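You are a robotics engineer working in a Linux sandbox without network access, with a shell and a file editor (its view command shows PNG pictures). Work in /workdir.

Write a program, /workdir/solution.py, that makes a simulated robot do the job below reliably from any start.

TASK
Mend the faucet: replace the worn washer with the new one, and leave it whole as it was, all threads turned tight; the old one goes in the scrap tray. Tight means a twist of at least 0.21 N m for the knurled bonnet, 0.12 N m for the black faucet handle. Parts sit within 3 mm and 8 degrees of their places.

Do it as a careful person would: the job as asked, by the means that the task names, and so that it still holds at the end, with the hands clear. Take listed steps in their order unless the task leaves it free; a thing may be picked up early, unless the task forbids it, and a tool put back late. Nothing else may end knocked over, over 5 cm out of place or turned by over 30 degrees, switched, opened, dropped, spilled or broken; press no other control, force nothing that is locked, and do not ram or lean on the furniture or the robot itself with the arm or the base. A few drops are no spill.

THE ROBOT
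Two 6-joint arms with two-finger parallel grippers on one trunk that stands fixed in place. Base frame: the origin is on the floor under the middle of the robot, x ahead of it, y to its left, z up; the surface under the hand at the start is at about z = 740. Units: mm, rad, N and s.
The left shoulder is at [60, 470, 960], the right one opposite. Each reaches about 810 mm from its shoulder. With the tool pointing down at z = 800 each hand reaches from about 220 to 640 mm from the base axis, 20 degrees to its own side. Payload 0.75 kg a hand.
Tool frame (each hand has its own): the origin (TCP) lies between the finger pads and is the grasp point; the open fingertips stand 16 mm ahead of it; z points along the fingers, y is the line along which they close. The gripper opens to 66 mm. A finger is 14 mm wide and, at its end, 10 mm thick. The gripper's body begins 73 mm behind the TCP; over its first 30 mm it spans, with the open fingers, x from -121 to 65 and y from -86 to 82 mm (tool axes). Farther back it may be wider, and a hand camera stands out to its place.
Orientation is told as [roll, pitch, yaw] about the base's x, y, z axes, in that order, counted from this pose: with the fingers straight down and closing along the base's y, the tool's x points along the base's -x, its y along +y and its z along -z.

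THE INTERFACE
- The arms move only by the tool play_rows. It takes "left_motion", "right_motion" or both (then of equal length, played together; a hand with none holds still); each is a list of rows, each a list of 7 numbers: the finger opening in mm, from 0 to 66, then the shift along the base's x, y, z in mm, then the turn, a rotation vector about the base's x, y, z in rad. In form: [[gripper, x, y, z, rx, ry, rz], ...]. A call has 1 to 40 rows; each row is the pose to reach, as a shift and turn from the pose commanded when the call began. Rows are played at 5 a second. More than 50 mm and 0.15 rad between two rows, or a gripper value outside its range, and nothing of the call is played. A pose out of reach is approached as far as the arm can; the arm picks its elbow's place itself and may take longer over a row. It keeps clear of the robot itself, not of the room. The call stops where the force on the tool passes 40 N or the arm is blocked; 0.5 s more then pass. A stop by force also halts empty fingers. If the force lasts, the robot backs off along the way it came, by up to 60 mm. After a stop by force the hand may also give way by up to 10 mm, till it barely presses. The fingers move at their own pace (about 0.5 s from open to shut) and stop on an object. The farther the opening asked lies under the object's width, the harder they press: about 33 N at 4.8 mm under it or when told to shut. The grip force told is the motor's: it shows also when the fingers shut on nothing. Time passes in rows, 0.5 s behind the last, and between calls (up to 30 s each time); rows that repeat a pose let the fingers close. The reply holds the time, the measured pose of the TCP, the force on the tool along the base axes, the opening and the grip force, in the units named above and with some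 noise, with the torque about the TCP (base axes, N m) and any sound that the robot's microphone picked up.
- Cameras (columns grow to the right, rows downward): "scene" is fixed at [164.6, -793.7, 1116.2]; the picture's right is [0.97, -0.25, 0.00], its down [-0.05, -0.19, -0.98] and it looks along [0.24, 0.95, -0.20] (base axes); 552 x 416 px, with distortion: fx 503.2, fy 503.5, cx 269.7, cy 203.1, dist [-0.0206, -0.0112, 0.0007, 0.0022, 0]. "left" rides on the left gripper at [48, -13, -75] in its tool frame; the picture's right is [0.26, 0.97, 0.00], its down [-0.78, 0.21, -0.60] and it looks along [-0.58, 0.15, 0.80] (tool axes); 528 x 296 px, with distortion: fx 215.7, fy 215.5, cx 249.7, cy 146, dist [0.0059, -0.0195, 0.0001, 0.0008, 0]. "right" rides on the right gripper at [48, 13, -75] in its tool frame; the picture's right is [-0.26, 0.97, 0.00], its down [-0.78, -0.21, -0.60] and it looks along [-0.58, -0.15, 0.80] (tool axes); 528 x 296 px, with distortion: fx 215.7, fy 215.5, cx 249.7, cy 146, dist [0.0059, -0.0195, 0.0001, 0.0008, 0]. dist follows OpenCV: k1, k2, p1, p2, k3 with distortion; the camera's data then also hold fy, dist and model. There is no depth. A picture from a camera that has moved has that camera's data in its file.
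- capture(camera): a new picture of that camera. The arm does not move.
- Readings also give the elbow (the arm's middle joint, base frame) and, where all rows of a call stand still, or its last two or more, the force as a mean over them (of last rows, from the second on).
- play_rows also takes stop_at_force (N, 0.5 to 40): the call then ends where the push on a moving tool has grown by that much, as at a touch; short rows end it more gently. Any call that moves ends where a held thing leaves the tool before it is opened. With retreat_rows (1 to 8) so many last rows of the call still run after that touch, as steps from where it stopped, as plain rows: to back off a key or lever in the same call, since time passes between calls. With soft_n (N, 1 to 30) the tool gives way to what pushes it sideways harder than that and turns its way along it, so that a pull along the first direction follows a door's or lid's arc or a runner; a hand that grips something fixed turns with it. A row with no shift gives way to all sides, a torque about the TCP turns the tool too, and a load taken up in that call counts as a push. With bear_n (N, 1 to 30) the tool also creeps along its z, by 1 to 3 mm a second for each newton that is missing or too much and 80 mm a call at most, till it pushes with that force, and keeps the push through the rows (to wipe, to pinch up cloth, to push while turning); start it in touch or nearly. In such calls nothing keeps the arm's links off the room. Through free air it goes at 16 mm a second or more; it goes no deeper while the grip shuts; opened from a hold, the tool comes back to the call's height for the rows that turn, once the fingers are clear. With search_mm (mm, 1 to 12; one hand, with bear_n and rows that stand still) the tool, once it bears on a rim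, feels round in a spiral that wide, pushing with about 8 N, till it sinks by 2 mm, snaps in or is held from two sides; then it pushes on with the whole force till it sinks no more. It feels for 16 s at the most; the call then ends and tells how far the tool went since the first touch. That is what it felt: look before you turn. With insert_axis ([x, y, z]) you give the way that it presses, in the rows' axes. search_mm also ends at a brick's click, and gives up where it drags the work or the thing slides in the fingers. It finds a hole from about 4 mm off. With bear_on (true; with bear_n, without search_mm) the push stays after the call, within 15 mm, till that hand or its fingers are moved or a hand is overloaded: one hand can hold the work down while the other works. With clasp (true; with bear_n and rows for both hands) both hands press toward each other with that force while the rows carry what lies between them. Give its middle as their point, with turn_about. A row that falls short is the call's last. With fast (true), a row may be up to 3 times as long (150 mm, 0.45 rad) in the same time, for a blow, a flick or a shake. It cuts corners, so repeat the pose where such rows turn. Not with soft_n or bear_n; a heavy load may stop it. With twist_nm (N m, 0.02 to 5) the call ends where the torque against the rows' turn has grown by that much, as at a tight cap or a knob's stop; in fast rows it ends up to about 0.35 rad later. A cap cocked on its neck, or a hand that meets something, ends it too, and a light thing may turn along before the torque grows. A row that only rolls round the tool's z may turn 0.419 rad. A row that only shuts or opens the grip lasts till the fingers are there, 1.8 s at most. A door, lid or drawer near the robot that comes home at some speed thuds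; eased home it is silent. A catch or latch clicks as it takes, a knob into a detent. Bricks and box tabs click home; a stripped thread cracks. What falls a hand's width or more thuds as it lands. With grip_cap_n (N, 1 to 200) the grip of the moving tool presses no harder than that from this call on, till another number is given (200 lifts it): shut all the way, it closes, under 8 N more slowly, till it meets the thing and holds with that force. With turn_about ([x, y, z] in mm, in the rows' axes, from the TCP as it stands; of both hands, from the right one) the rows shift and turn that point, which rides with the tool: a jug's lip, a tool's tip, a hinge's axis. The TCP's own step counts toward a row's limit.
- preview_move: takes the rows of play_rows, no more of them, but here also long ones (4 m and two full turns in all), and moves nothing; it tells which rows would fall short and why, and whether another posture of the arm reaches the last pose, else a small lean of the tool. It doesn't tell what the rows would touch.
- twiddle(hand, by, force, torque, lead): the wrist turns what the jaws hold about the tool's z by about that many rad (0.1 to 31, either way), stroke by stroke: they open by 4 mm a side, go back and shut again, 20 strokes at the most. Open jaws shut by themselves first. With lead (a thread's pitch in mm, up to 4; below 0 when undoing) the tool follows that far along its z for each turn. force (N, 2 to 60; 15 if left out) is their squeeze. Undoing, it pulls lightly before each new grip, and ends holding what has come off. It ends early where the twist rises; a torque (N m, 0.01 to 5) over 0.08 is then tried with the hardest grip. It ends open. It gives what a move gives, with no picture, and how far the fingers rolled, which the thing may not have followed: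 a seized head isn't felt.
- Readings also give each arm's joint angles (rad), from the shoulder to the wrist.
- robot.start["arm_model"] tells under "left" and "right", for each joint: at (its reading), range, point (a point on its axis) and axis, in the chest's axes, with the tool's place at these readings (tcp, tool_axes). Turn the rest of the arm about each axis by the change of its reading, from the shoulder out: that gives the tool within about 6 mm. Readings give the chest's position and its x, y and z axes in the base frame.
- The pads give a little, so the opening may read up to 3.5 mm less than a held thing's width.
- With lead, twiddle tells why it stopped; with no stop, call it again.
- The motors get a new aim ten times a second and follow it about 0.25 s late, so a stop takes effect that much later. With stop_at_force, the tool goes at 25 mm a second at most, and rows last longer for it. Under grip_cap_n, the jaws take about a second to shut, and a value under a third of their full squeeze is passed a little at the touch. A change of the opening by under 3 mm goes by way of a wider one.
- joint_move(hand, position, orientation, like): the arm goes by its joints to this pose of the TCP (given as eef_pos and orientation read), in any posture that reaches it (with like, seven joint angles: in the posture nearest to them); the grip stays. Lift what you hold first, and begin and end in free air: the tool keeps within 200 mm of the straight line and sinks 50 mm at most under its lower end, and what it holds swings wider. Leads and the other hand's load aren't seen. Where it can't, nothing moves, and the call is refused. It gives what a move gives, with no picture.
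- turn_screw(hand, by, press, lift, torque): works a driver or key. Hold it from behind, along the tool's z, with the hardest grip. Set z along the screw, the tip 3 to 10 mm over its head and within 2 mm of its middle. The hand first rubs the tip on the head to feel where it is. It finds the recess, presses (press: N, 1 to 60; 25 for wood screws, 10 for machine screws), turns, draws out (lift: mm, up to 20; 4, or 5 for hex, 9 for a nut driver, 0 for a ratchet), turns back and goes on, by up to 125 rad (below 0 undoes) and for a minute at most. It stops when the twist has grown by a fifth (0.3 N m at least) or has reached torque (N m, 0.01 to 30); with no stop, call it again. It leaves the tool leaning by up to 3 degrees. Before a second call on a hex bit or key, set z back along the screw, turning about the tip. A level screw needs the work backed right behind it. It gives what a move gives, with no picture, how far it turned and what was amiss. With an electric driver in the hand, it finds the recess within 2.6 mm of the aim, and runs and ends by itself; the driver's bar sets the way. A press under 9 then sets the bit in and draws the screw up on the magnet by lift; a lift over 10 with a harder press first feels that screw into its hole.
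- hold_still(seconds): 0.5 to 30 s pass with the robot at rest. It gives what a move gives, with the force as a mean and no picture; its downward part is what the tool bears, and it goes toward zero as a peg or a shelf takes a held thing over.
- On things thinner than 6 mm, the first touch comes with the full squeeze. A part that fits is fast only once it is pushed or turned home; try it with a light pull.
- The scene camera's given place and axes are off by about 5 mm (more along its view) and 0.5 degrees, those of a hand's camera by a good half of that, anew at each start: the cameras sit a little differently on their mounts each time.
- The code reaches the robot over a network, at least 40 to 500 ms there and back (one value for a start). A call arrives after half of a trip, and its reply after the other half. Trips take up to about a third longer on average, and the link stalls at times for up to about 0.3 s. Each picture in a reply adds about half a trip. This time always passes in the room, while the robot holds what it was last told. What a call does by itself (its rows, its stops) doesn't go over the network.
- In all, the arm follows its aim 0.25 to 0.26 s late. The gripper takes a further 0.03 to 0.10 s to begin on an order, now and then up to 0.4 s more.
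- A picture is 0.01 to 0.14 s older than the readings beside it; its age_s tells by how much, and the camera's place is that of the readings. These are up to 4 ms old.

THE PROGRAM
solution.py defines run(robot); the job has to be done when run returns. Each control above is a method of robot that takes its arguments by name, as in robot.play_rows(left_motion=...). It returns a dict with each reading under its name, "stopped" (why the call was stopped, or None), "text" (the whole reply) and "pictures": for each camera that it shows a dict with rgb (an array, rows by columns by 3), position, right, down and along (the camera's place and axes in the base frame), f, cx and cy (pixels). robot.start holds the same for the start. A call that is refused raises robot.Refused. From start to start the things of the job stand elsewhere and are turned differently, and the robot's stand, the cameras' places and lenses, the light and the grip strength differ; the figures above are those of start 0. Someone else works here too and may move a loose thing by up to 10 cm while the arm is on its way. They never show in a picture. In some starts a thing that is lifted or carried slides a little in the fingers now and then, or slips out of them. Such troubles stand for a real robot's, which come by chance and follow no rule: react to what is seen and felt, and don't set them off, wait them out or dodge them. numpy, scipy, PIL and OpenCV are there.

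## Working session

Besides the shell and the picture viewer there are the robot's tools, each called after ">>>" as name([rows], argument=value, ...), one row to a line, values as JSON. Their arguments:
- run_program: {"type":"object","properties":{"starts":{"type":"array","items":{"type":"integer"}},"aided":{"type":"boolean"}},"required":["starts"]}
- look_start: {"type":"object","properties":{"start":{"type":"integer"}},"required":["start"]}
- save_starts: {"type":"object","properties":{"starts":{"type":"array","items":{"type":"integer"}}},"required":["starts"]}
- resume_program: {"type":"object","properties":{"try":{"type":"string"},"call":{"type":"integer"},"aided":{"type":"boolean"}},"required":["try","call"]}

Start 0 reads:
time_s: 0.0
left_eef_pos: [273.2, 94.4, 1103.1]
left_orientation: [0.014, 0.007, -0.003]
left_wrist_force: [-0.1, -0.5, 0.2]
left_torque: [0.01, 0.01, -0.01]
left_gripper_width: 66.0
left_finger_force: 0.0
left_joint angles: [1.054, 0.295, 0.0, 1.03, 0.002, 1.833, 1.051]
left_elbow: [129.1, 344.0, 1230.8]
right_eef_pos: [274.5, -88.6, 1102.4]
right_orientation: [-0.016, 0.009, 0.004]
right_wrist_force: [0.2, 0.4, -1.3]
right_torque: [0.02, 0.01, -0.02]
right_gripper_width: 66.0
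right_finger_force: 0.1
right_joint angles: [1.058, 0.319, 0.0, 0.995, 0.0, 1.845, 1.054]
right_elbow: [132.0, -338.0, 1226.9]
chest position: [0.0, -0.0, 960.0]
chest axes: [[1.0, 0.0, 0.0], [0.0, 1.0, 0.0], [0.0, 0.0, 1.0]]
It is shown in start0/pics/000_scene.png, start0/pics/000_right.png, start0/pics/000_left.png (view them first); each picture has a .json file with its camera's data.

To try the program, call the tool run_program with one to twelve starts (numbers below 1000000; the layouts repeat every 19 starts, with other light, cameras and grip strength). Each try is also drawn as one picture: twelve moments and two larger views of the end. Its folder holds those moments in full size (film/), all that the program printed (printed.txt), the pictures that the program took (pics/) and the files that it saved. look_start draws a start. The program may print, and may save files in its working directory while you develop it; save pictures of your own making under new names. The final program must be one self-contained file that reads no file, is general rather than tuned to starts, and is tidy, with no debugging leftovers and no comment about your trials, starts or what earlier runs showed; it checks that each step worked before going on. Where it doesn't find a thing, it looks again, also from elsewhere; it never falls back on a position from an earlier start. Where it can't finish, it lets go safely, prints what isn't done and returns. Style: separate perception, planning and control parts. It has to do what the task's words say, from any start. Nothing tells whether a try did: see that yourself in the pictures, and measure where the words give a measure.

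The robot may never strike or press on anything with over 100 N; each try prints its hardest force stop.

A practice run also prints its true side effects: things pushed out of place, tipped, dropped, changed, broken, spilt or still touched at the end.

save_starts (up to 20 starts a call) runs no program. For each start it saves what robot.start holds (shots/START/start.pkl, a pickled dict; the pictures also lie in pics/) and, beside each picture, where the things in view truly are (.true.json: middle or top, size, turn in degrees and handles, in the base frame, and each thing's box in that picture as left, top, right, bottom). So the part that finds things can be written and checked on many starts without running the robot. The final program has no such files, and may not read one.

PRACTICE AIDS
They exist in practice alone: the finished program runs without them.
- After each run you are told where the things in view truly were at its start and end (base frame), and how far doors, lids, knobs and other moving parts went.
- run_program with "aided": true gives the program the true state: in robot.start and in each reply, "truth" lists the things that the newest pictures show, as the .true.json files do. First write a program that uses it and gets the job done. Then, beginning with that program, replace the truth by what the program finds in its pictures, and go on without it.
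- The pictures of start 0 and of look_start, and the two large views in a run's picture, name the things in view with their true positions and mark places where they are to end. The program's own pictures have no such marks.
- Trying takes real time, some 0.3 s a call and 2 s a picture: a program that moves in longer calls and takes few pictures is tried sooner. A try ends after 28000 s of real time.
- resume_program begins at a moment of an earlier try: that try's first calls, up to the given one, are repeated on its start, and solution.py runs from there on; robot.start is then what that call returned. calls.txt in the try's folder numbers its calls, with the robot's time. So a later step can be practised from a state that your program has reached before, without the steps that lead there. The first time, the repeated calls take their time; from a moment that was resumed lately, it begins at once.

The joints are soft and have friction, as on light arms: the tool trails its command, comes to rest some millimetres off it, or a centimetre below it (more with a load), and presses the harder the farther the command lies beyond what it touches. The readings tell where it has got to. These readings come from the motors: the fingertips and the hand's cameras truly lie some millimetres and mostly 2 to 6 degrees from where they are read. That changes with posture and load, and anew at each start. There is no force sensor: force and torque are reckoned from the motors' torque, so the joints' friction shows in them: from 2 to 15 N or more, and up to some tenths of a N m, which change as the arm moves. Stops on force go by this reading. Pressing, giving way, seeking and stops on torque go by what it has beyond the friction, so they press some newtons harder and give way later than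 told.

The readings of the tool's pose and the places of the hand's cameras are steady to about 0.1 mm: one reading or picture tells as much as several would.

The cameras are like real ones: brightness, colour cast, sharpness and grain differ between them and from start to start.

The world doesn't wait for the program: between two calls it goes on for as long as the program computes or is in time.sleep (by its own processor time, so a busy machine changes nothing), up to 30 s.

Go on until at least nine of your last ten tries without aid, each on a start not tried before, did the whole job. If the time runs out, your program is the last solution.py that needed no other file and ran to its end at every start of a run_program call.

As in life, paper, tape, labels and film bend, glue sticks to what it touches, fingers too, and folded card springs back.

```bash
cd /workdir; ls -laR . | head -50; for f in start0/pics/*.json; do echo $f; cat $f; echo; done; nproc; free -g; python3 -c "import cv2, numpy, scipy; print(cv2.__version__, numpy.__version__, scipy.__version__)"; pip list 2>/dev/null
```

```text
.:
total 16
drwxr-xr-x  4 agent agent 4096 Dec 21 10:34 .
drwxr-xr-x 22 root  root  4096 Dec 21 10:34 ..
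drwxr-xr-x  2 agent agent 4096 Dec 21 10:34 pics
drwxr-xr-x  3 agent agent 4096 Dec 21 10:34 start0

./pics:
total 8
drwxr-xr-x 2 agent agent 4096 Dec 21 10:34 .
drwxr-xr-x 4 agent agent 4096 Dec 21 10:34 ..

./start0:
total 12
drwxr-xr-x 3 agent agent 4096 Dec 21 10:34 .
drwxr-xr-x 4 agent agent 4096 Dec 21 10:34 ..
drwxr-xr-x 2 agent agent 4096 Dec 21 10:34 pics

./start0/pics:
total 764
drwxr-xr-x 2 agent agent   4096 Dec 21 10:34 .
drwxr-xr-x 3 agent agent   4096 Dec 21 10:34 ..
-rw-r--r-- 1 agent agent    270 Jan  1  1970 000_left.json
-rw-r--r-- 1 agent agent 207117 Jan  1  1970 000_left.png
-rw-r--r-- 1 agent agent    275 Jan  1  1970 000_right.json
-rw-r--r-- 1 agent agent 208534 Jan  1  1970 000_right.png
-rw-r--r-- 1 agent agent    272 Jan  1  1970 000_scene.json
-rw-r--r-- 1 agent agent 342503 Jan  1  1970 000_scene.png
start0/pics/000_left.json
{"position": [225.7, 80.8, 1177.8], "right": [-0.2512, 0.9678, 0.0157], "down": [0.7823, 0.1934, 0.5921], "along": [0.57, 0.161, -0.8057], "f": 215.7, "cx": 249.7, "cy": 146.0, "fy": 215.5, "dist": [0.0059, -0.0195, 0.0001, 0.0008, 0], "model": "radial", "age_s": 0.019}
start0/pics/000_right.json
{"position": [227.1, -74.6, 1177.6], "right": [0.2537, 0.9672, -0.0164], "down": [0.7821, -0.1951, 0.5918], "along": [0.5692, -0.1629, -0.8059], "f": 215.7, "cx": 249.7, "cy": 146.0, "fy": 215.5, "dist": [0.0059, -0.0195, 0.0001, 0.0008, 0], "model": "radial", "age_s": 0.03}
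start0/pics/000_scene.json
{"position": [164.6, -793.7, 1116.2], "right": [0.9685, -0.2489, 0.0], "down": [-0.0498, -0.1937, -0.9798], "along": [0.2439, 0.949, -0.2], "f": 503.2, "cx": 269.7, "cy": 203.1, "fy": 503.5, "dist": [-0.0206, -0.0112, 0.0007, 0.0022, 0], "model": "radial", "age_s": 0.017}
2
               total        used        free      shared  buff/cache   available
Mem:               3           0           3           0           0           3
Swap:              0           0           0
4.12.0 2.3.5 1.16.1
```

View /workdir/start0/pics/000_scene.png

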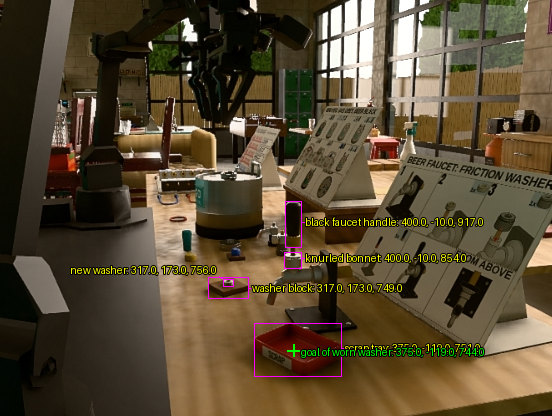

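View /workdir/start0/pics/000_right.png

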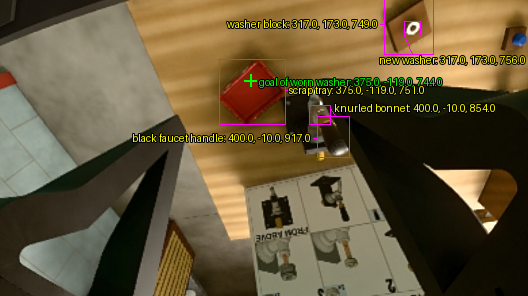

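View /workdir/start0/pics/000_left.png

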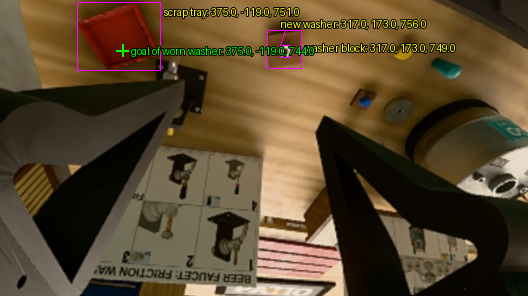

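>>> save_starts(starts=[0,1,2,3,4,5,6,7,8,9,10,11,12,13,14,15,16,17,18])

```text
shots/0: start.pkl, pics/000_scene.true.json, pics/000_right.true.json, pics/000_left.true.json
shots/1: start.pkl, pics/000_scene.true.json, pics/000_right.true.json, pics/000_left.true.json
shots/2: start.pkl, pics/000_scene.true.json, pics/000_right.true.json, pics/000_left.true.json
shots/3: start.pkl, pics/000_scene.true.json, pics/000_right.true.json, pics/000_left.true.json
shots/4: start.pkl, pics/000_scene.true.json, pics/000_right.true.json, pics/000_left.true.json
shots/5: start.pkl, pics/000_scene.true.json, pics/000_right.true.json, pics/000_left.true.json
shots/6: start.pkl, pics/000_scene.true.json, pics/000_right.true.json, pics/000_left.true.json
shots/7: start.pkl, pics/000_scene.true.json, pics/000_right.true.json, pics/000_left.true.json
shots/8: start.pkl, pics/000_scene.true.json, pics/000_right.true.json, pics/000_left.true.json
shots/9: start.pkl, pics/000_scene.true.json, pics/000_right.true.json, pics/000_left.true.json
shots/10: start.pkl, pics/000_scene.true.json, pics/000_right.true.json, pics/000_left.true.json
shots/11: start.pkl, pics/000_scene.true.json, pics/000_right.true.json, pics/000_left.true.json
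shots/12: start.pkl, pics/000_scene.true.json, pics/000_right.true.json, pics/000_left.true.json
shots/13: start.pkl, pics/000_scene.true.json, pics/000_right.true.json, pics/000_left.true.json
shots/14: start.pkl, pics/000_scene.true.json, pics/000_right.true.json, pics/000_left.true.json
shots/15: start.pkl, pics/000_scene.true.json, pics/000_right.true.json, pics/000_left.true.json
shots/16: start.pkl, pics/000_scene.true.json, pics/000_right.true.json, pics/000_left.true.json
shots/17: start.pkl, pics/000_scene.true.json, pics/000_right.true.json, pics/000_left.true.json
shots/18: start.pkl, pics/000_scene.true.json, pics/000_right.true.json, pics/000_left.true.json
```

```bash
cd /workdir; ls -R shots | head -40; cat shots/0/pics/*.true.json
```

```text
shots:
0
1
10
11
12
13
14
15
16
17
18
2
3
4
5
6
7
8
9

shots/0:
pics
start.pkl

shots/0/pics:
000_left.json
000_left.png
000_left.true.json
000_right.json
000_right.png
000_right.true.json
000_scene.json
000_scene.png
000_scene.true.json

shots/1:
pics
start.pkl

{"time_s": 0.0, "things": [{"name": "new washer", "centre": [317.0, 173.0, 756.0], "size": [20.0, 19.0, 8.0], "yaw": -67.0, "tilt": 0, "foot_top_z": [752.0, 760.0], "box": [280, 45, 290, 57]}, {"name": "knurled bonnet", "centre": [400.0, -10.0, 854.0], "size": [30.0, 30.0, 20.0], "yaw": -90.0, "tilt": 0, "foot_top_z": [844.0, 864.0]}, {"name": "black faucet handle", "centre": [400.0, -10.0, 917.0], "size": [28.0, 28.0, 74.0], "yaw": -90.0, "tilt": 0, "foot_top_z": [880.0, 954.0]}, {"name": "scrap", "top": [375.0, -119.0, 744.0], "size": [104.0, 79.0], "yaw": -60.0}, {"name": "washer block", "centre": [317.0, 173.0, 749.0], "size": [60.0, 60.0, 18.0], "yaw": -67.0, "tilt": 0, "foot_top_z": [740.0, 758.0], "box": [267, 30, 301, 68]}, {"name": "scrap tray", "centre":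 [375.0, -119.0, 751.0], "size": [110.0, 85.0, 22.0], "yaw": -60.0, "tilt": 0, "foot_top_z": [740.0, 762.0], "box": [77, 2, 160, 70]}]}{"time_s": 0.0, "things": [{"name": "new washer", "centre": [317.0, 173.0, 756.0], "size": [20.0, 19.0, 8.0], "yaw": -67.0, "tilt": 0, "foot_top_z": [752.0, 760.0], "box": [404, 21, 420, 35]}, {"name": "knurled bonnet", "centre": [400.0, -10.0, 854.0], "size": [30.0, 30.0, 20.0], "yaw": -90.0, "tilt": 0, "foot_top_z": [844.0, 864.0], "box": [309, 105, 330, 124]}, {"name": "black faucet handle", "centre": [400.0, -10.0, 917.0], "size": [28.0, 28.0, 74.0], "yaw": -90.0, "tilt": 0, "foot_top_z": [880.0, 954.0], "box": [317, 116, 349, 157]}, {"name": "scrap", "top": [375.0, -119.0, 744.0], "size": [104.0, 79.0], "yaw": -60.0}, {"name": "washer block", "centre": [317.0, 173.0, 749.0], "size": [60.0, 60.0, 18.0], "yaw": -67.0, "tilt": 0, "foot_top_z": [740.0, 758.0], "box": [384, -1, 433, 54]}, {"name": "scrap tray", "centre": [375.0, -119.0, 751.0], "size": [110.0, 85.0, 22.0], "yaw": -60.0, "tilt": 0, "foot_top_z": [740.0, 762.0], "box": [219, 59, 285, 124]}]}{"time_s": 0.0, "things": [{"name": "new washer", "centre": [317.0, 173.0, 756.0], "size": [20.0, 19.0, 8.0], "yaw": -67.0, "tilt": 0, "foot_top_z": [752.0, 760.0], "box": [223, 279, 233, 286]}, {"name": "knurled bonnet", "centre": [400.0, -10.0, 854.0], "size": [30.0, 30.0, 20.0], "yaw": -90.0, "tilt": 0, "foot_top_z": [844.0, 864.0], "box": [284, 252, 301, 268]}, {"name": "black faucet handle", "centre": [400.0, -10.0, 917.0], "size": [28.0, 28.0, 74.0], "yaw": -90.0, "tilt": 0, "foot_top_z": [880.0, 954.0], "box": [285, 201, 301, 247]}, {"name": "scrap", "top": [375.0, -119.0, 744.0], "size": [104.0, 79.0], "yaw": -60.0}, {"name": "washer block", "centre": [317.0, 173.0, 749.0], "size":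 [60.0, 60.0, 18.0], "yaw": -67.0, "tilt": 0, "foot_top_z": [740.0, 758.0], "box": [208, 277, 248, 298]}, {"name": "scrap tray", "centre": [375.0, -119.0, 751.0], "size": [110.0, 85.0, 22.0], "yaw": -60.0, "tilt": 0, "foot_top_z": [740.0, 762.0], "box": [254, 323, 341, 376]}]}
```

```bash
cd /workdir; mkdir -p v; python3 -c "
import pickle, json, numpy as np
from PIL import Image
s=pickle.load(open('shots/0/start.pkl','rb'))
for k,v in s.items():
    if k=='pictures':
        for c,p in v.items(): print(c,{a:(b.shape if hasattr(b,'shape') else b) for a,b in p.items()})
    else: print(k,repr(v))
for i in range(19):
    d={}
    for c in ['scene','left','right']:
        for t in json.load(open(f'shots/{i}/pics/000_{c}.true.json'))['things']:
            d[t['name']]=t
    print(i,[(n,t.get('centre',t.get('top')),t['yaw']) for n,t in sorted(d.items()) if n!='scrap'])
im=Image.open('shots/0/pics/000_scene.png')
im.crop((330,130,552,360)).resize((222*5,230*5),Image.LANCZOS).save('v/a.png')
im.crop((190,190,370,380)).resize((180*6,190*6),Image.LANCZOS).save('v/b.png')
"
```

```text
stopped None
text 'time_s: 0.0\nleft_eef_pos: [273.2, 94.4, 1103.1]\nleft_orientation: [0.014, 0.007, -0.003]\nleft_wrist_force: [-0.1, -0.5, 0.2]\nleft_torque: [0.01, 0.01, -0.01]\nleft_gripper_width: 66.0\nleft_finger_force: 0.0\nleft_joint angles: [1.054, 0.295, 0.0, 1.03, 0.002, 1.833, 1.051]\nleft_elbow: [129.1, 344.0, 1230.8]\nright_eef_pos: [274.5, -88.6, 1102.4]\nright_orientation: [-0.016, 0.009, 0.004]\nright_wrist_force: [0.2, 0.4, -1.3]\nright_torque: [0.02, 0.01, -0.02]\nright_gripper_width: 66.0\nright_finger_force: 0.1\nright_joint angles: [1.058, 0.319, 0.0, 0.995, 0.0, 1.845, 1.054]\nright_elbow: [132.0, -338.0, 1226.9]\nchest position: [0.0, -0.0, 960.0]\nchest axes: [[1.0, 0.0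, 0.0], [0.0, 1.0, 0.0], [0.0, 0.0, 1.0]]'
time_s 0.0
left_eef_pos [273.2, 94.4, 1103.1]
left_orientation [0.014, 0.007, -0.003]
left_wrist_force [-0.1, -0.5, 0.2]
left_torque [0.01, 0.01, -0.01]
left_gripper_width 66.0
left_finger_force 0.0
left_joint angles [1.054, 0.295, 0.0, 1.03, 0.002, 1.833, 1.051]
left_elbow [129.1, 344.0, 1230.8]
right_eef_pos [274.5, -88.6, 1102.4]
right_orientation [-0.016, 0.009, 0.004]
right_wrist_force [0.2, 0.4, -1.3]
right_torque [0.02, 0.01, -0.02]
right_gripper_width 66.0
right_finger_force 0.1
right_joint angles [1.058, 0.319, 0.0, 0.995, 0.0, 1.845, 1.054]
right_elbow [132.0, -338.0, 1226.9]
chest position [0.0, -0.0, 960.0]
chest axes [[1.0, 0.0, 0.0], [0.0, 1.0, 0.0], [0.0, 0.0, 1.0]]
scene {'position': (3,), 'right': (3,), 'down': (3,), 'along': (3,), 'f': 503.2, 'cx': 269.7, 'cy': 203.1, 'fy': 503.5, 'dist': (5,), 'model': 'radial', 'age_s': 0.017, 'rgb': (416, 552, 3)}
right {'position': (3,), 'right': (3,), 'down': (3,), 'along': (3,), 'f': 215.7, 'cx': 249.7, 'cy': 146.0, 'fy': 215.5, 'dist': (5,), 'model': 'radial', 'age_s': 0.03, 'rgb': (296, 528, 3)}
left {'position': (3,), 'right': (3,), 'down': (3,), 'along': (3,), 'f': 215.7, 'cx': 249.7, 'cy': 146.0, 'fy': 215.5, 'dist': (5,), 'model': 'radial', 'age_s': 0.019, 'rgb': (296, 528, 3)}
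arm_model {'left': {'at': [1.05435, 0.29479, 0.0, 1.03009, 0.00087, 1.8326, 1.05034], 'range': [[-3.05433, 3.05433], [-1.81514, 1.22173], [0.0, 0.0], [0.03491, 3.10669], [-3.05433, 3.05433], [-1.8326, 2.19911], [-3.05433, 3.05433]], 'point': [[60.0, 470.0, -48.1], [60.0, 470.0, 0.0], [60.0, 470.0, 0.0], [131.2, 344.7, 269.8], [227.0, 176.0, 318.5], [274.9, 91.7, 342.8], [274.0, 93.1, 238.1]], 'axis': [[0.0, 0.0, -1.0], [0.8696, 0.4938, 0.0], [0.0, 0.0, 0.0], [0.8696, 0.4938, 0.0], [-0.479, 0.8434, -0.2435], [0.8697, 0.4936, -0.0008], [0.0085, -0.0133, 0.9999]], 'slides': [False, False, False, False, False, False, False], 'tcp': [273.2, 94.3, 143.1], 'tool_axes': [[-1.0, 0.0033, 0.0078], [0.0034, 0.9999, 0.0132], [-0.0077, 0.0133, -0.9999]]}, 'right': {'at': [1.05802, 0.31957, 0.0, 0.99449, 0.00052, 1.84481, 1.05366], 'range': [[-3.05433, 3.05433], [-1.81514, 1.22173], [0.0, 0.0], [0.03491, 3.10669], [-3.05433, 3.05433], [-1.8326, 2.19911], [-3.05433, 3.05433]], 'point': [[60.0, -470.0, -48.0], [60.0, -470.0, 0.0], [60.0, -470.0, 0.0], [134.0, -338.6, 266.1], [228.9, -170.0, 316.9], [276.4, -85.8, 342.3], [275.4, -87.3, 237.5]], 'axis': [[0.0, 0.0, 1.0], [-0.8713, 0.4907, 0.0], [0.0, 0.0, 0.0], [-0.8713, 0.4907, 0.0], [0.4746, 0.8428, 0.2539], [-0.8714, 0.4906, 0.0005], [-0.0089, -0.0149, -0.9998]], 'slides': [False, False, False, False, False, False, False], 'tcp': [274.7, -88.7, 142.5], 'tool_axes': [[-1.0, -0.0035, 0.0082], [-0.0036, 0.9999, -0.0149], [-0.0081, -0.0149, -0.9999]]}}
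0 [('black faucet handle', [400.0, -10.0, 917.0], -90.0), ('knurled bonnet', [400.0, -10.0, 854.0], -90.0), ('new washer', [317.0, 173.0, 756.0], -67.0), ('scrap tray', [375.0, -119.0, 751.0], -60.0), ('washer block', [317.0, 173.0, 749.0], -67.0)]
1 [('black faucet handle', [400.0, 40.0, 917.0], -90.0), ('knurled bonnet', [400.0, 40.0, 854.0], -90.0), ('new washer', [358.0, 221.0, 756.0], -102.0), ('scrap tray', [335.0, 91.0, 751.0], -91.0), ('washer block', [358.0, 221.0, 749.0], -102.0)]
2 [('black faucet handle', [400.0, -60.0, 917.0], -90.0), ('blue relief valve', [370.0, 330.0, 754.0], 90.0), ('knurled bonnet', [400.0, -60.0, 854.0], -90.0), ('new washer', [392.0, 129.0, 756.0], -70.0), ('scrap tray', [421.0, -227.0, 751.0], -86.0), ('valve rest', [370.0, 330.0, 745.0], -90.0), ('washer block', [392.0, 129.0, 749.0], -70.0), ('yellow pressure knob', [260.0, 345.0, 747.0], 90.0)]
3 [('black faucet handle', [500.0, -160.0, 917.0], -90.0), ('blue relief valve', [470.0, 230.0, 754.0], 90.0), ('knurled bonnet', [500.0, -160.0, 854.0], -90.0), ('new washer', [528.0, 21.0, 756.0], -98.0), ('teal tap handle', [360.0, 330.0, 767.0], 90.0), ('valve rest', [470.0, 230.0, 745.0], -90.0), ('washer block', [528.0, 21.0, 749.0], -98.0), ('yellow pressure knob', [360.0, 245.0, 747.0], 90.0)]
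4 [('black faucet handle', [450.0, -110.0, 917.0], -90.0), ('blue relief valve', [420.0, 280.0, 754.0], 90.0), ('knurled bonnet', [450.0, -110.0, 854.0], -90.0), ('new washer', [418.0, 58.0, 756.0], -68.0), ('scrap tray', [391.0, -97.0, 754.0], -150.0), ('valve rest', [420.0, 280.0, 745.0], -90.0), ('washer block', [418.0, 58.0, 749.0], -68.0), ('yellow pressure knob', [310.0, 295.0, 747.0], 90.0)]
5 [('black beer tap', [474.0, 370.0, 772.0], -90.0), ('black faucet handle', [400.0, -110.0, 917.0], -90.0), ('blue relief valve', [370.0, 280.0, 754.0], 90.0), ('grey gas regulator', [485.0, 285.0, 772.0], -90.0), ('keg lid', [370.0, 370.0, 749.0], 90.0), ('knurled bonnet', [400.0, -110.0, 854.0], -90.0), ('leaflet', [724.0, 550.0, 973.0], -90.0), ('leaflet riser', [725.0, 550.0, 790.0], -90.0), ('mini keg', [400.0, 550.0, 843.0], -90.0), ('new washer', [330.0, -78.0, 756.0], -109.0), ('scrap tray', [433.0, -303.0, 751.0], -61.0), ('teal tap handle', [260.0, 380.0, 767.0], 90.0), ('valve rest', [370.0, 280.0, 745.0], -90.0), ('washer block', [330.0, -78.0, 749.0], -109.0)]
6 [('black faucet handle', [500.0, -110.0, 917.0], -90.0), ('blue relief valve', [470.0, 280.0, 754.0], 90.0), ('knurled bonnet', [500.0, -110.0, 854.0], -90.0), ('new washer', [455.0, 77.0, 756.0], -70.0), ('scrap tray', [394.0, -103.0, 751.0], 90.0), ('teal tap handle', [360.0, 380.0, 767.0], 90.0), ('washer block', [455.0, 77.0, 749.0], -70.0), ('yellow pressure knob', [360.0, 295.0, 747.0], 90.0)]
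7 [('black faucet handle', [400.0, -60.0, 917.0], -90.0), ('blue relief valve', [370.0, 330.0, 754.0], 90.0), ('knurled bonnet', [400.0, -60.0, 854.0], -90.0), ('new washer', [380.0, 80.0, 756.0], -124.0), ('scrap tray', [442.0, -252.0, 751.0], -103.0), ('valve rest', [370.0, 330.0, 745.0], -90.0), ('washer block', [380.0, 80.0, 749.0], -124.0), ('yellow pressure knob', [260.0, 345.0, 747.0], 90.0)]
8 [('black faucet handle', [500.0, -110.0, 917.0], -90.0), ('knurled bonnet', [500.0, -110.0, 854.0], -90.0), ('new washer', [407.0, -54.0, 756.0], 122.0), ('scrap tray', [417.0, -244.0, 751.0], -60.0), ('washer block', [399.0, -40.0, 749.0], -105.0)]
9 [('black faucet handle', [450.0, -60.0, 917.0], -90.0), ('blue relief valve', [420.0, 330.0, 754.0], 90.0), ('knurled bonnet', [450.0, -60.0, 854.0], -90.0), ('new washer', [503.0, 69.0, 756.0], -77.0), ('scrap tray', [511.0, -236.0, 751.0], -64.0), ('washer block', [503.0, 69.0, 749.0], -77.0), ('yellow pressure knob', [310.0, 345.0, 747.0], 90.0)]
10 [('black faucet handle', [450.0, -60.0, 917.0], -90.0), ('blue relief valve', [420.0, 330.0, 754.0], 90.0), ('knurled bonnet', [450.0, -60.0, 854.0], -90.0), ('new washer', [380.0, 89.0, 756.0], -71.0), ('scrap tray', [477.0, -253.0, 751.0], -123.0), ('valve rest', [420.0, 330.0, 745.0], -90.0), ('washer block', [380.0, 89.0, 749.0], -71.0), ('yellow pressure knob', [310.0, 345.0, 747.0], 90.0)]
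11 [('black beer tap', [524.0, 370.0, 772.0], -90.0), ('black faucet handle', [450.0, -110.0, 917.0], -90.0), ('blue relief valve', [420.0, 280.0, 754.0], 90.0), ('grey gas regulator', [535.0, 285.0, 772.0], -90.0), ('keg lid', [420.0, 370.0, 749.0], 90.0), ('knurled bonnet', [450.0, -110.0, 854.0], -90.0), ('leaflet', [774.0, 550.0, 973.0], -90.0), ('mini keg', [450.0, 550.0, 843.0], -90.0), ('new washer', [296.0, -13.0, 756.0], -89.0), ('scrap tray', [441.0, -271.0, 751.0], -61.0), ('teal tap handle', [310.0, 380.0, 767.0], 90.0), ('valve rest', [420.0, 280.0, 745.0], -90.0), ('washer block', [296.0, -13.0, 749.0], -89.0), ('yellow pressure knob', [310.0, 295.0, 747.0], 90.0)]
12 [('black faucet handle', [400.0, -10.0, 917.0], -90.0), ('blue relief valve', [370.0, 380.0, 754.0], 90.0), ('grey gas regulator', [485.0, 385.0, 772.0], -90.0), ('knurled bonnet', [400.0, -10.0, 854.0], -90.0), ('new washer', [475.0, 111.0, 756.0], -69.0), ('scrap tray', [350.0, -2.0, 754.0], -175.0), ('valve rest', [370.0, 380.0, 745.0], -90.0), ('washer block', [475.0, 111.0, 749.0], -69.0), ('yellow pressure knob', [260.0, 395.0, 747.0], 90.0)]
13 [('black faucet handle', [450.0, -60.0, 917.0], -90.0), ('blue relief valve', [420.0, 330.0, 754.0], 90.0), ('knurled bonnet', [450.0, -60.0, 854.0], -90.0), ('new washer', [440.0, 132.0, 756.0], -84.0), ('scrap tray', [349.0, -7.0, 751.0], -157.0), ('valve rest', [420.0, 330.0, 745.0], -90.0), ('washer block', [440.0, 132.0, 749.0], -84.0), ('yellow pressure knob', [310.0, 345.0, 747.0], 90.0)]
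14 [('black beer tap', [474.0, 320.0, 772.0], -90.0), ('black faucet handle', [400.0, -160.0, 917.0], -90.0), ('blue relief valve', [370.0, 230.0, 754.0], 90.0), ('grey gas regulator', [485.0, 235.0, 772.0], -90.0), ('keg lid', [370.0, 320.0, 749.0], 90.0), ('knurled bonnet', [400.0, -160.0, 854.0], -90.0), ('leaflet', [724.0, 500.0, 973.0], -90.0), ('leaflet riser', [725.0, 500.0, 790.0], -90.0), ('mini keg', [400.0, 500.0, 843.0], -90.0), ('new washer', [368.0, -44.0, 756.0], -95.0), ('scrap tray', [482.0, -356.0, 751.0], -112.0), ('teal tap handle', [260.0, 330.0, 767.0], 90.0), ('valve rest', [370.0, 230.0, 745.0], -90.0), ('washer block', [368.0, -44.0, 749.0], -95.0), ('yellow pressure knob', [260.0, 245.0, 747.0], 90.0)]
15 [('black faucet handle', [500.0, -110.0, 917.0], -90.0), ('knurled bonnet', [500.0, -110.0, 854.0], -90.0), ('new washer', [409.0, -55.0, 756.0], -60.0), ('washer block', [409.0, -55.0, 749.0], -60.0), ('yellow pressure knob', [360.0, 295.0, 747.0], 90.0)]
16 [('black faucet handle', [400.0, -10.0, 917.0], -90.0), ('knurled bonnet', [400.0, -10.0, 854.0], -90.0), ('new washer', [356.0, 172.0, 756.0], -96.0), ('scrap tray', [346.0, -37.0, 754.0], 17.0), ('washer block', [356.0, 172.0, 749.0], -96.0)]
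17 [('black faucet handle', [400.0, -60.0, 917.0], -90.0), ('blue relief valve', [370.0, 330.0, 754.0], 90.0), ('knurled bonnet', [400.0, -60.0, 854.0], -90.0), ('new washer', [353.0, 33.0, 756.0], -51.0), ('scrap tray', [407.0, -130.0, 755.0], -168.0), ('valve rest', [370.0, 330.0, 745.0], -90.0), ('washer block', [353.0, 33.0, 749.0], -51.0), ('yellow pressure knob', [260.0, 345.0, 747.0], 90.0)]
18 [('black faucet handle', [500.0, -110.0, 917.0], -90.0), ('knurled bonnet', [500.0, -110.0, 854.0], -90.0), ('new washer', [413.0, 45.0, 756.0], -53.0), ('scrap tray', [456.0, -198.0, 751.0], 134.0), ('washer block', [413.0, 45.0, 749.0], -53.0), ('yellow pressure knob', [360.0, 295.0, 747.0], 90.0)]
```

View /workdir/v/a.png

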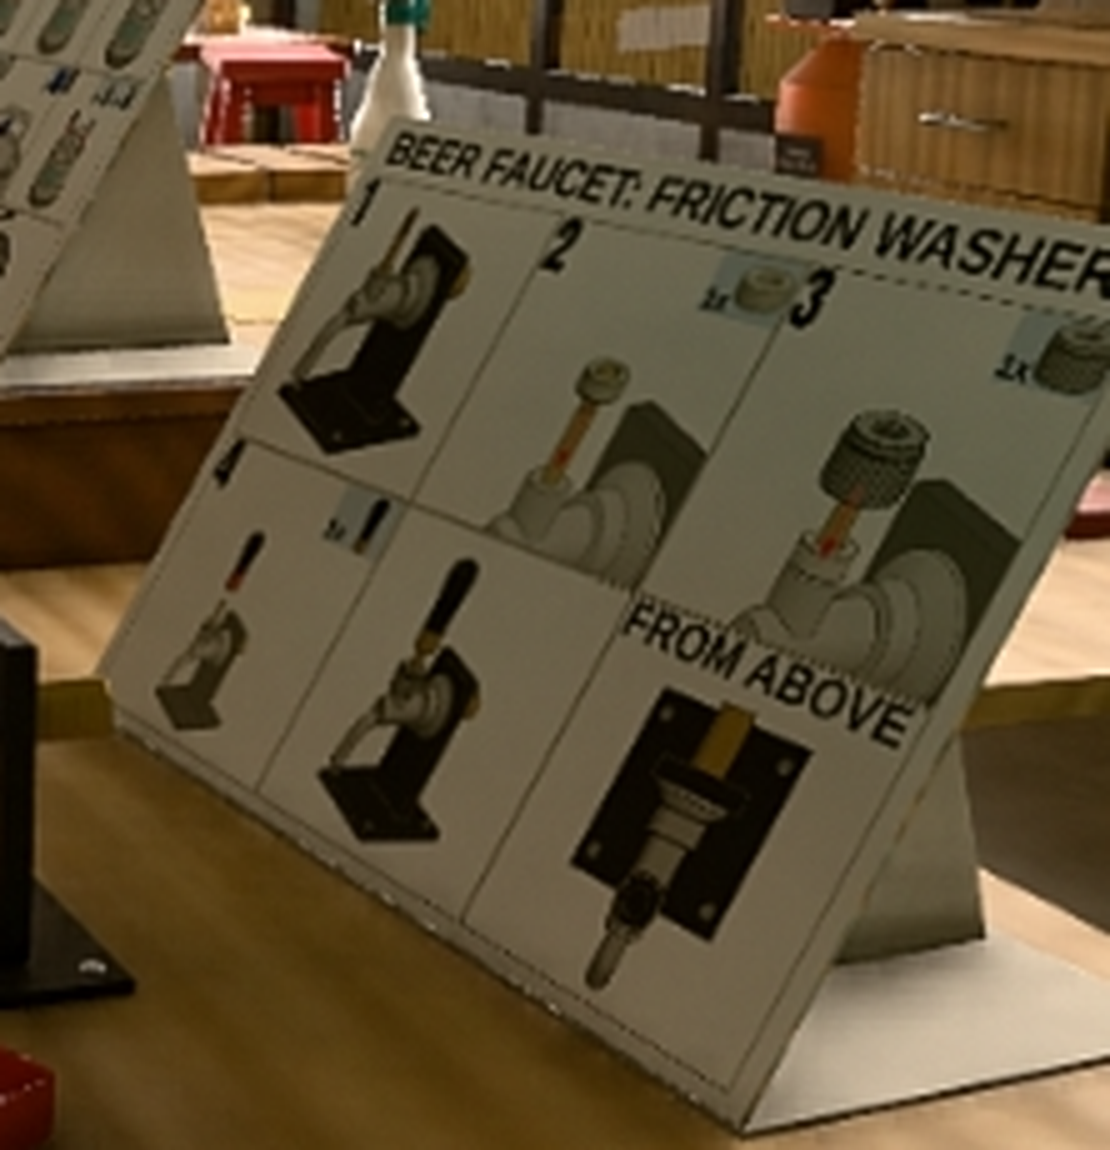

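View /workdir/v/b.png

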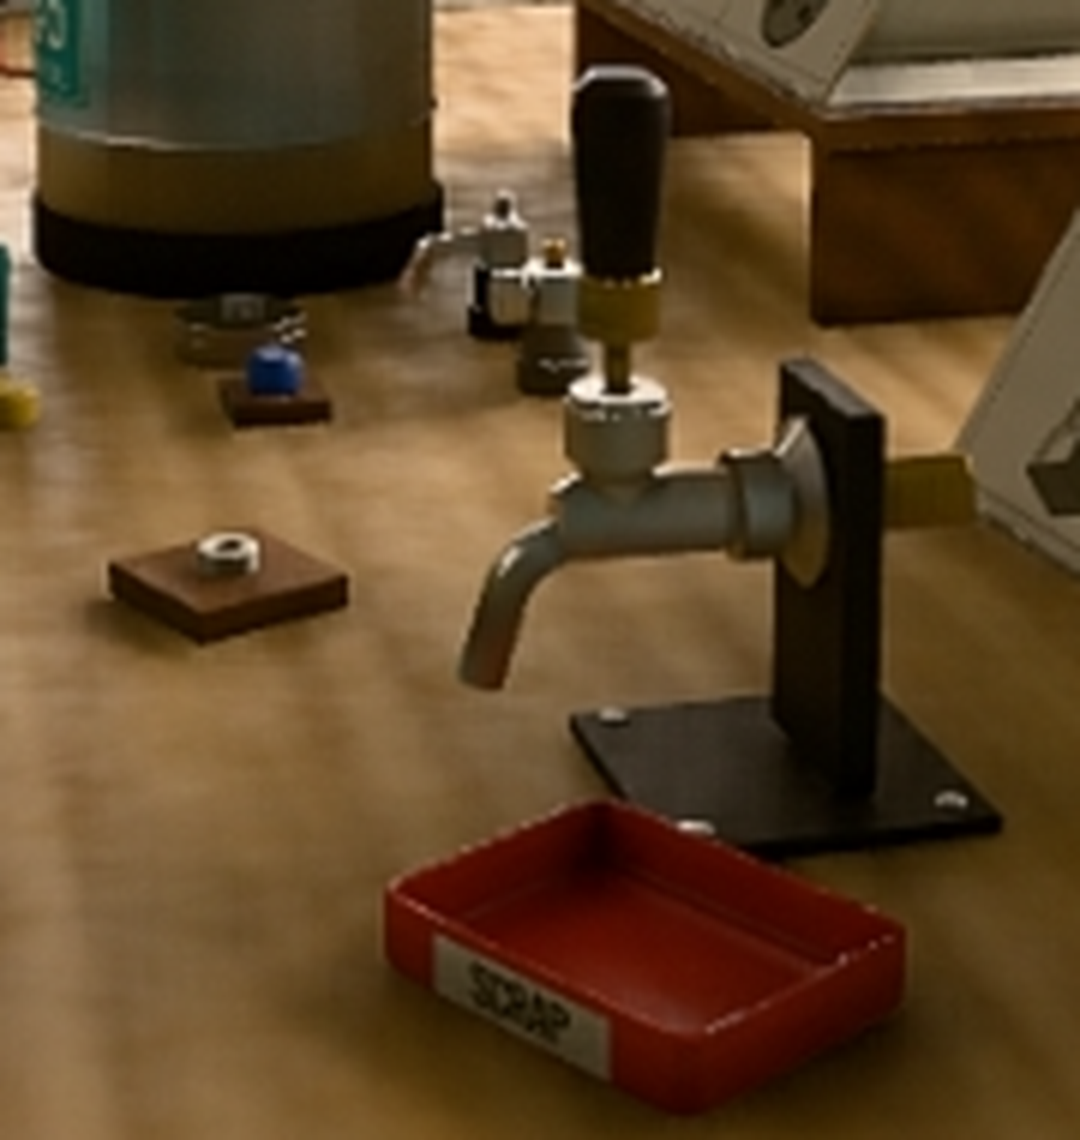

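```bash
cd /workdir; python3 -c "
from PIL import Image, ImageDraw
for k,rng in enumerate([range(0,9),range(9,19)]):
    W=Image.new('RGB',(552*3,416*((len(rng)+2)//3)))
    for j,i in enumerate(rng):
        im=Image.open(f'shots/{i}/pics/000_scene.png'); ImageDraw.Draw(im).text((5,5),str(i),fill='yellow')
        W.paste(im,(552*(j%3),416*(j//3)))
    W.save(f'v/m{k}.png')
"; for i in 0 1 2 3 4 5 6 7 8; do cat shots/$i/pics/000_scene.json; echo; done;  for i in 0 1 2 3 ; do cat shots/$i/pics/000_left.json; echo; done
```

```text
{"position": [164.6, -793.7, 1116.2], "right": [0.9685, -0.2489, 0.0], "down": [-0.0498, -0.1937, -0.9798], "along": [0.2439, 0.949, -0.2], "f": 503.2, "cx": 269.7, "cy": 203.1, "fy": 503.5, "dist": [-0.0206, -0.0112, 0.0007, 0.0022, 0], "model": "radial", "age_s": 0.017}
{"position": [244.9, 802.0, 1318.9], "right": [-0.9894, -0.1452, 0.0], "down": [-0.0645, 0.4392, -0.8961], "along": [0.1301, -0.8866, -0.4439], "f": 511.8, "cx": 269.7, "cy": 203.1, "fy": 512.1, "dist": [-0.0206, -0.0112, 0.0007, 0.0022, 0], "model": "radial", "age_s": 0.041}
{"position": [266.8, -803.6, 1281.8], "right": [0.9909, -0.1344, 0.0], "down": [-0.0538, -0.3968, -0.9163], "along": [0.1232, 0.908, -0.4004], "f": 427.3, "cx": 269.7, "cy": 203.1, "fy": 427.5, "dist": [-0.0206, -0.0112, 0.0007, 0.0022, 0], "model": "radial", "age_s": 0.03}
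{"position": [91.7, -790.1, 1328.2], "right": [0.8807, -0.4736, 0.0], "down": [-0.2001, -0.3722, -0.9063], "along": [0.4292, 0.7982, -0.4226], "f": 475.3, "cx": 269.7, "cy": 203.1, "fy": 475.5, "dist": [-0.0206, -0.0112, 0.0007, 0.0022, 0], "model": "radial", "age_s": 0.044}
{"position": [-11.5, 666.1, 1182.8], "right": [-0.8695, -0.4939, 0.0], "down": [-0.1388, 0.2444, -0.9597], "along": [0.474, -0.8345, -0.2811], "f": 558.2, "cx": 269.7, "cy": 203.1, "fy": 558.5, "dist": [-0.0206, -0.0112, 0.0007, 0.0022, 0], "model": "radial", "age_s": 0.034}
{"position": [-469.2, -420.6, 1162.9], "right": [0.4261, -0.9047, 0.0], "down": [-0.1737, -0.0818, -0.9814], "along": [0.8878, 0.4182, -0.192], "f": 553.5, "cx": 269.7, "cy": 203.1, "fy": 553.8, "dist": [-0.0206, -0.0112, 0.0007, 0.0022, 0], "model": "radial", "age_s": 0.036}
{"position": [-221.4, 451.9, 1112.8], "right": [-0.6582, -0.7529, 0.0], "down": [-0.1252, 0.1094, -0.9861], "along": [0.7424, -0.649, -0.1663], "f": 558.2, "cx": 269.7, "cy": 203.1, "fy": 558.5, "dist": [-0.0206, -0.0112, 0.0007, 0.0022, 0], "model": "radial", "age_s": 0.098}
{"position": [80.1, -1172.9, 1252.8], "right": [0.9679, -0.2515, 0.0], "down": [-0.0673, -0.2591, -0.9635], "along": [0.2423, 0.9325, -0.2677], "f": 558.2, "cx": 269.7, "cy": 203.1, "fy": 558.5, "dist": [-0.0206, -0.0112, 0.0007, 0.0022, 0], "model": "radial", "age_s": 0.021}
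{"position": [-19.2, -796.1, 1211.7], "right": [0.8306, -0.5569, 0.0], "down": [-0.1558, -0.2324, -0.96], "along": [0.5347, 0.7974, -0.2798], "f": 481.4, "cx": 269.7, "cy": 203.1, "fy": 481.7, "dist": [-0.0206, -0.0112, 0.0007, 0.0022, 0], "model": "radial", "age_s": 0.069}
{"position": [225.7, 80.8, 1177.8], "right": [-0.2512, 0.9678, 0.0157], "down": [0.7823, 0.1934, 0.5921], "along": [0.57, 0.161, -0.8057], "f": 215.7, "cx": 249.7, "cy": 146.0, "fy": 215.5, "dist": [0.0059, -0.0195, 0.0001, 0.0008, 0], "model": "radial", "age_s": 0.019}
{"position": [226.7, 210.1, 1229.2], "right": [-0.2538, 0.9672, 0.0098], "down": [0.7807, 0.1989, 0.5923], "along": [0.571, 0.158, -0.8056], "f": 215.7, "cx": 249.7, "cy": 146.0, "fy": 215.5, "dist": [0.0059, -0.0195, 0.0001, 0.0008, 0], "model": "radial", "age_s": 0.024}
{"position": [233.2, 52.7, 1177.1], "right": [-0.2518, 0.9676, 0.015], "down": [0.7807, 0.1939, 0.5941], "along": [0.572, 0.1613, -0.8042], "f": 215.7, "cx": 249.7, "cy": 146.0, "fy": 215.5, "dist": [0.0059, -0.0195, 0.0001, 0.0008, 0], "model": "radial", "age_s": 0.022}
{"position": [235.3, 43.9, 1177.0], "right": [-0.251, 0.9679, 0.0155], "down": [0.7809, 0.193, 0.5939], "along": [0.5719, 0.1612, -0.8043], "f": 215.7, "cx": 249.7, "cy": 146.0, "fy": 215.5, "dist": [0.0059, -0.0195, 0.0001, 0.0008, 0], "model": "radial", "age_s": 0.017}
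```

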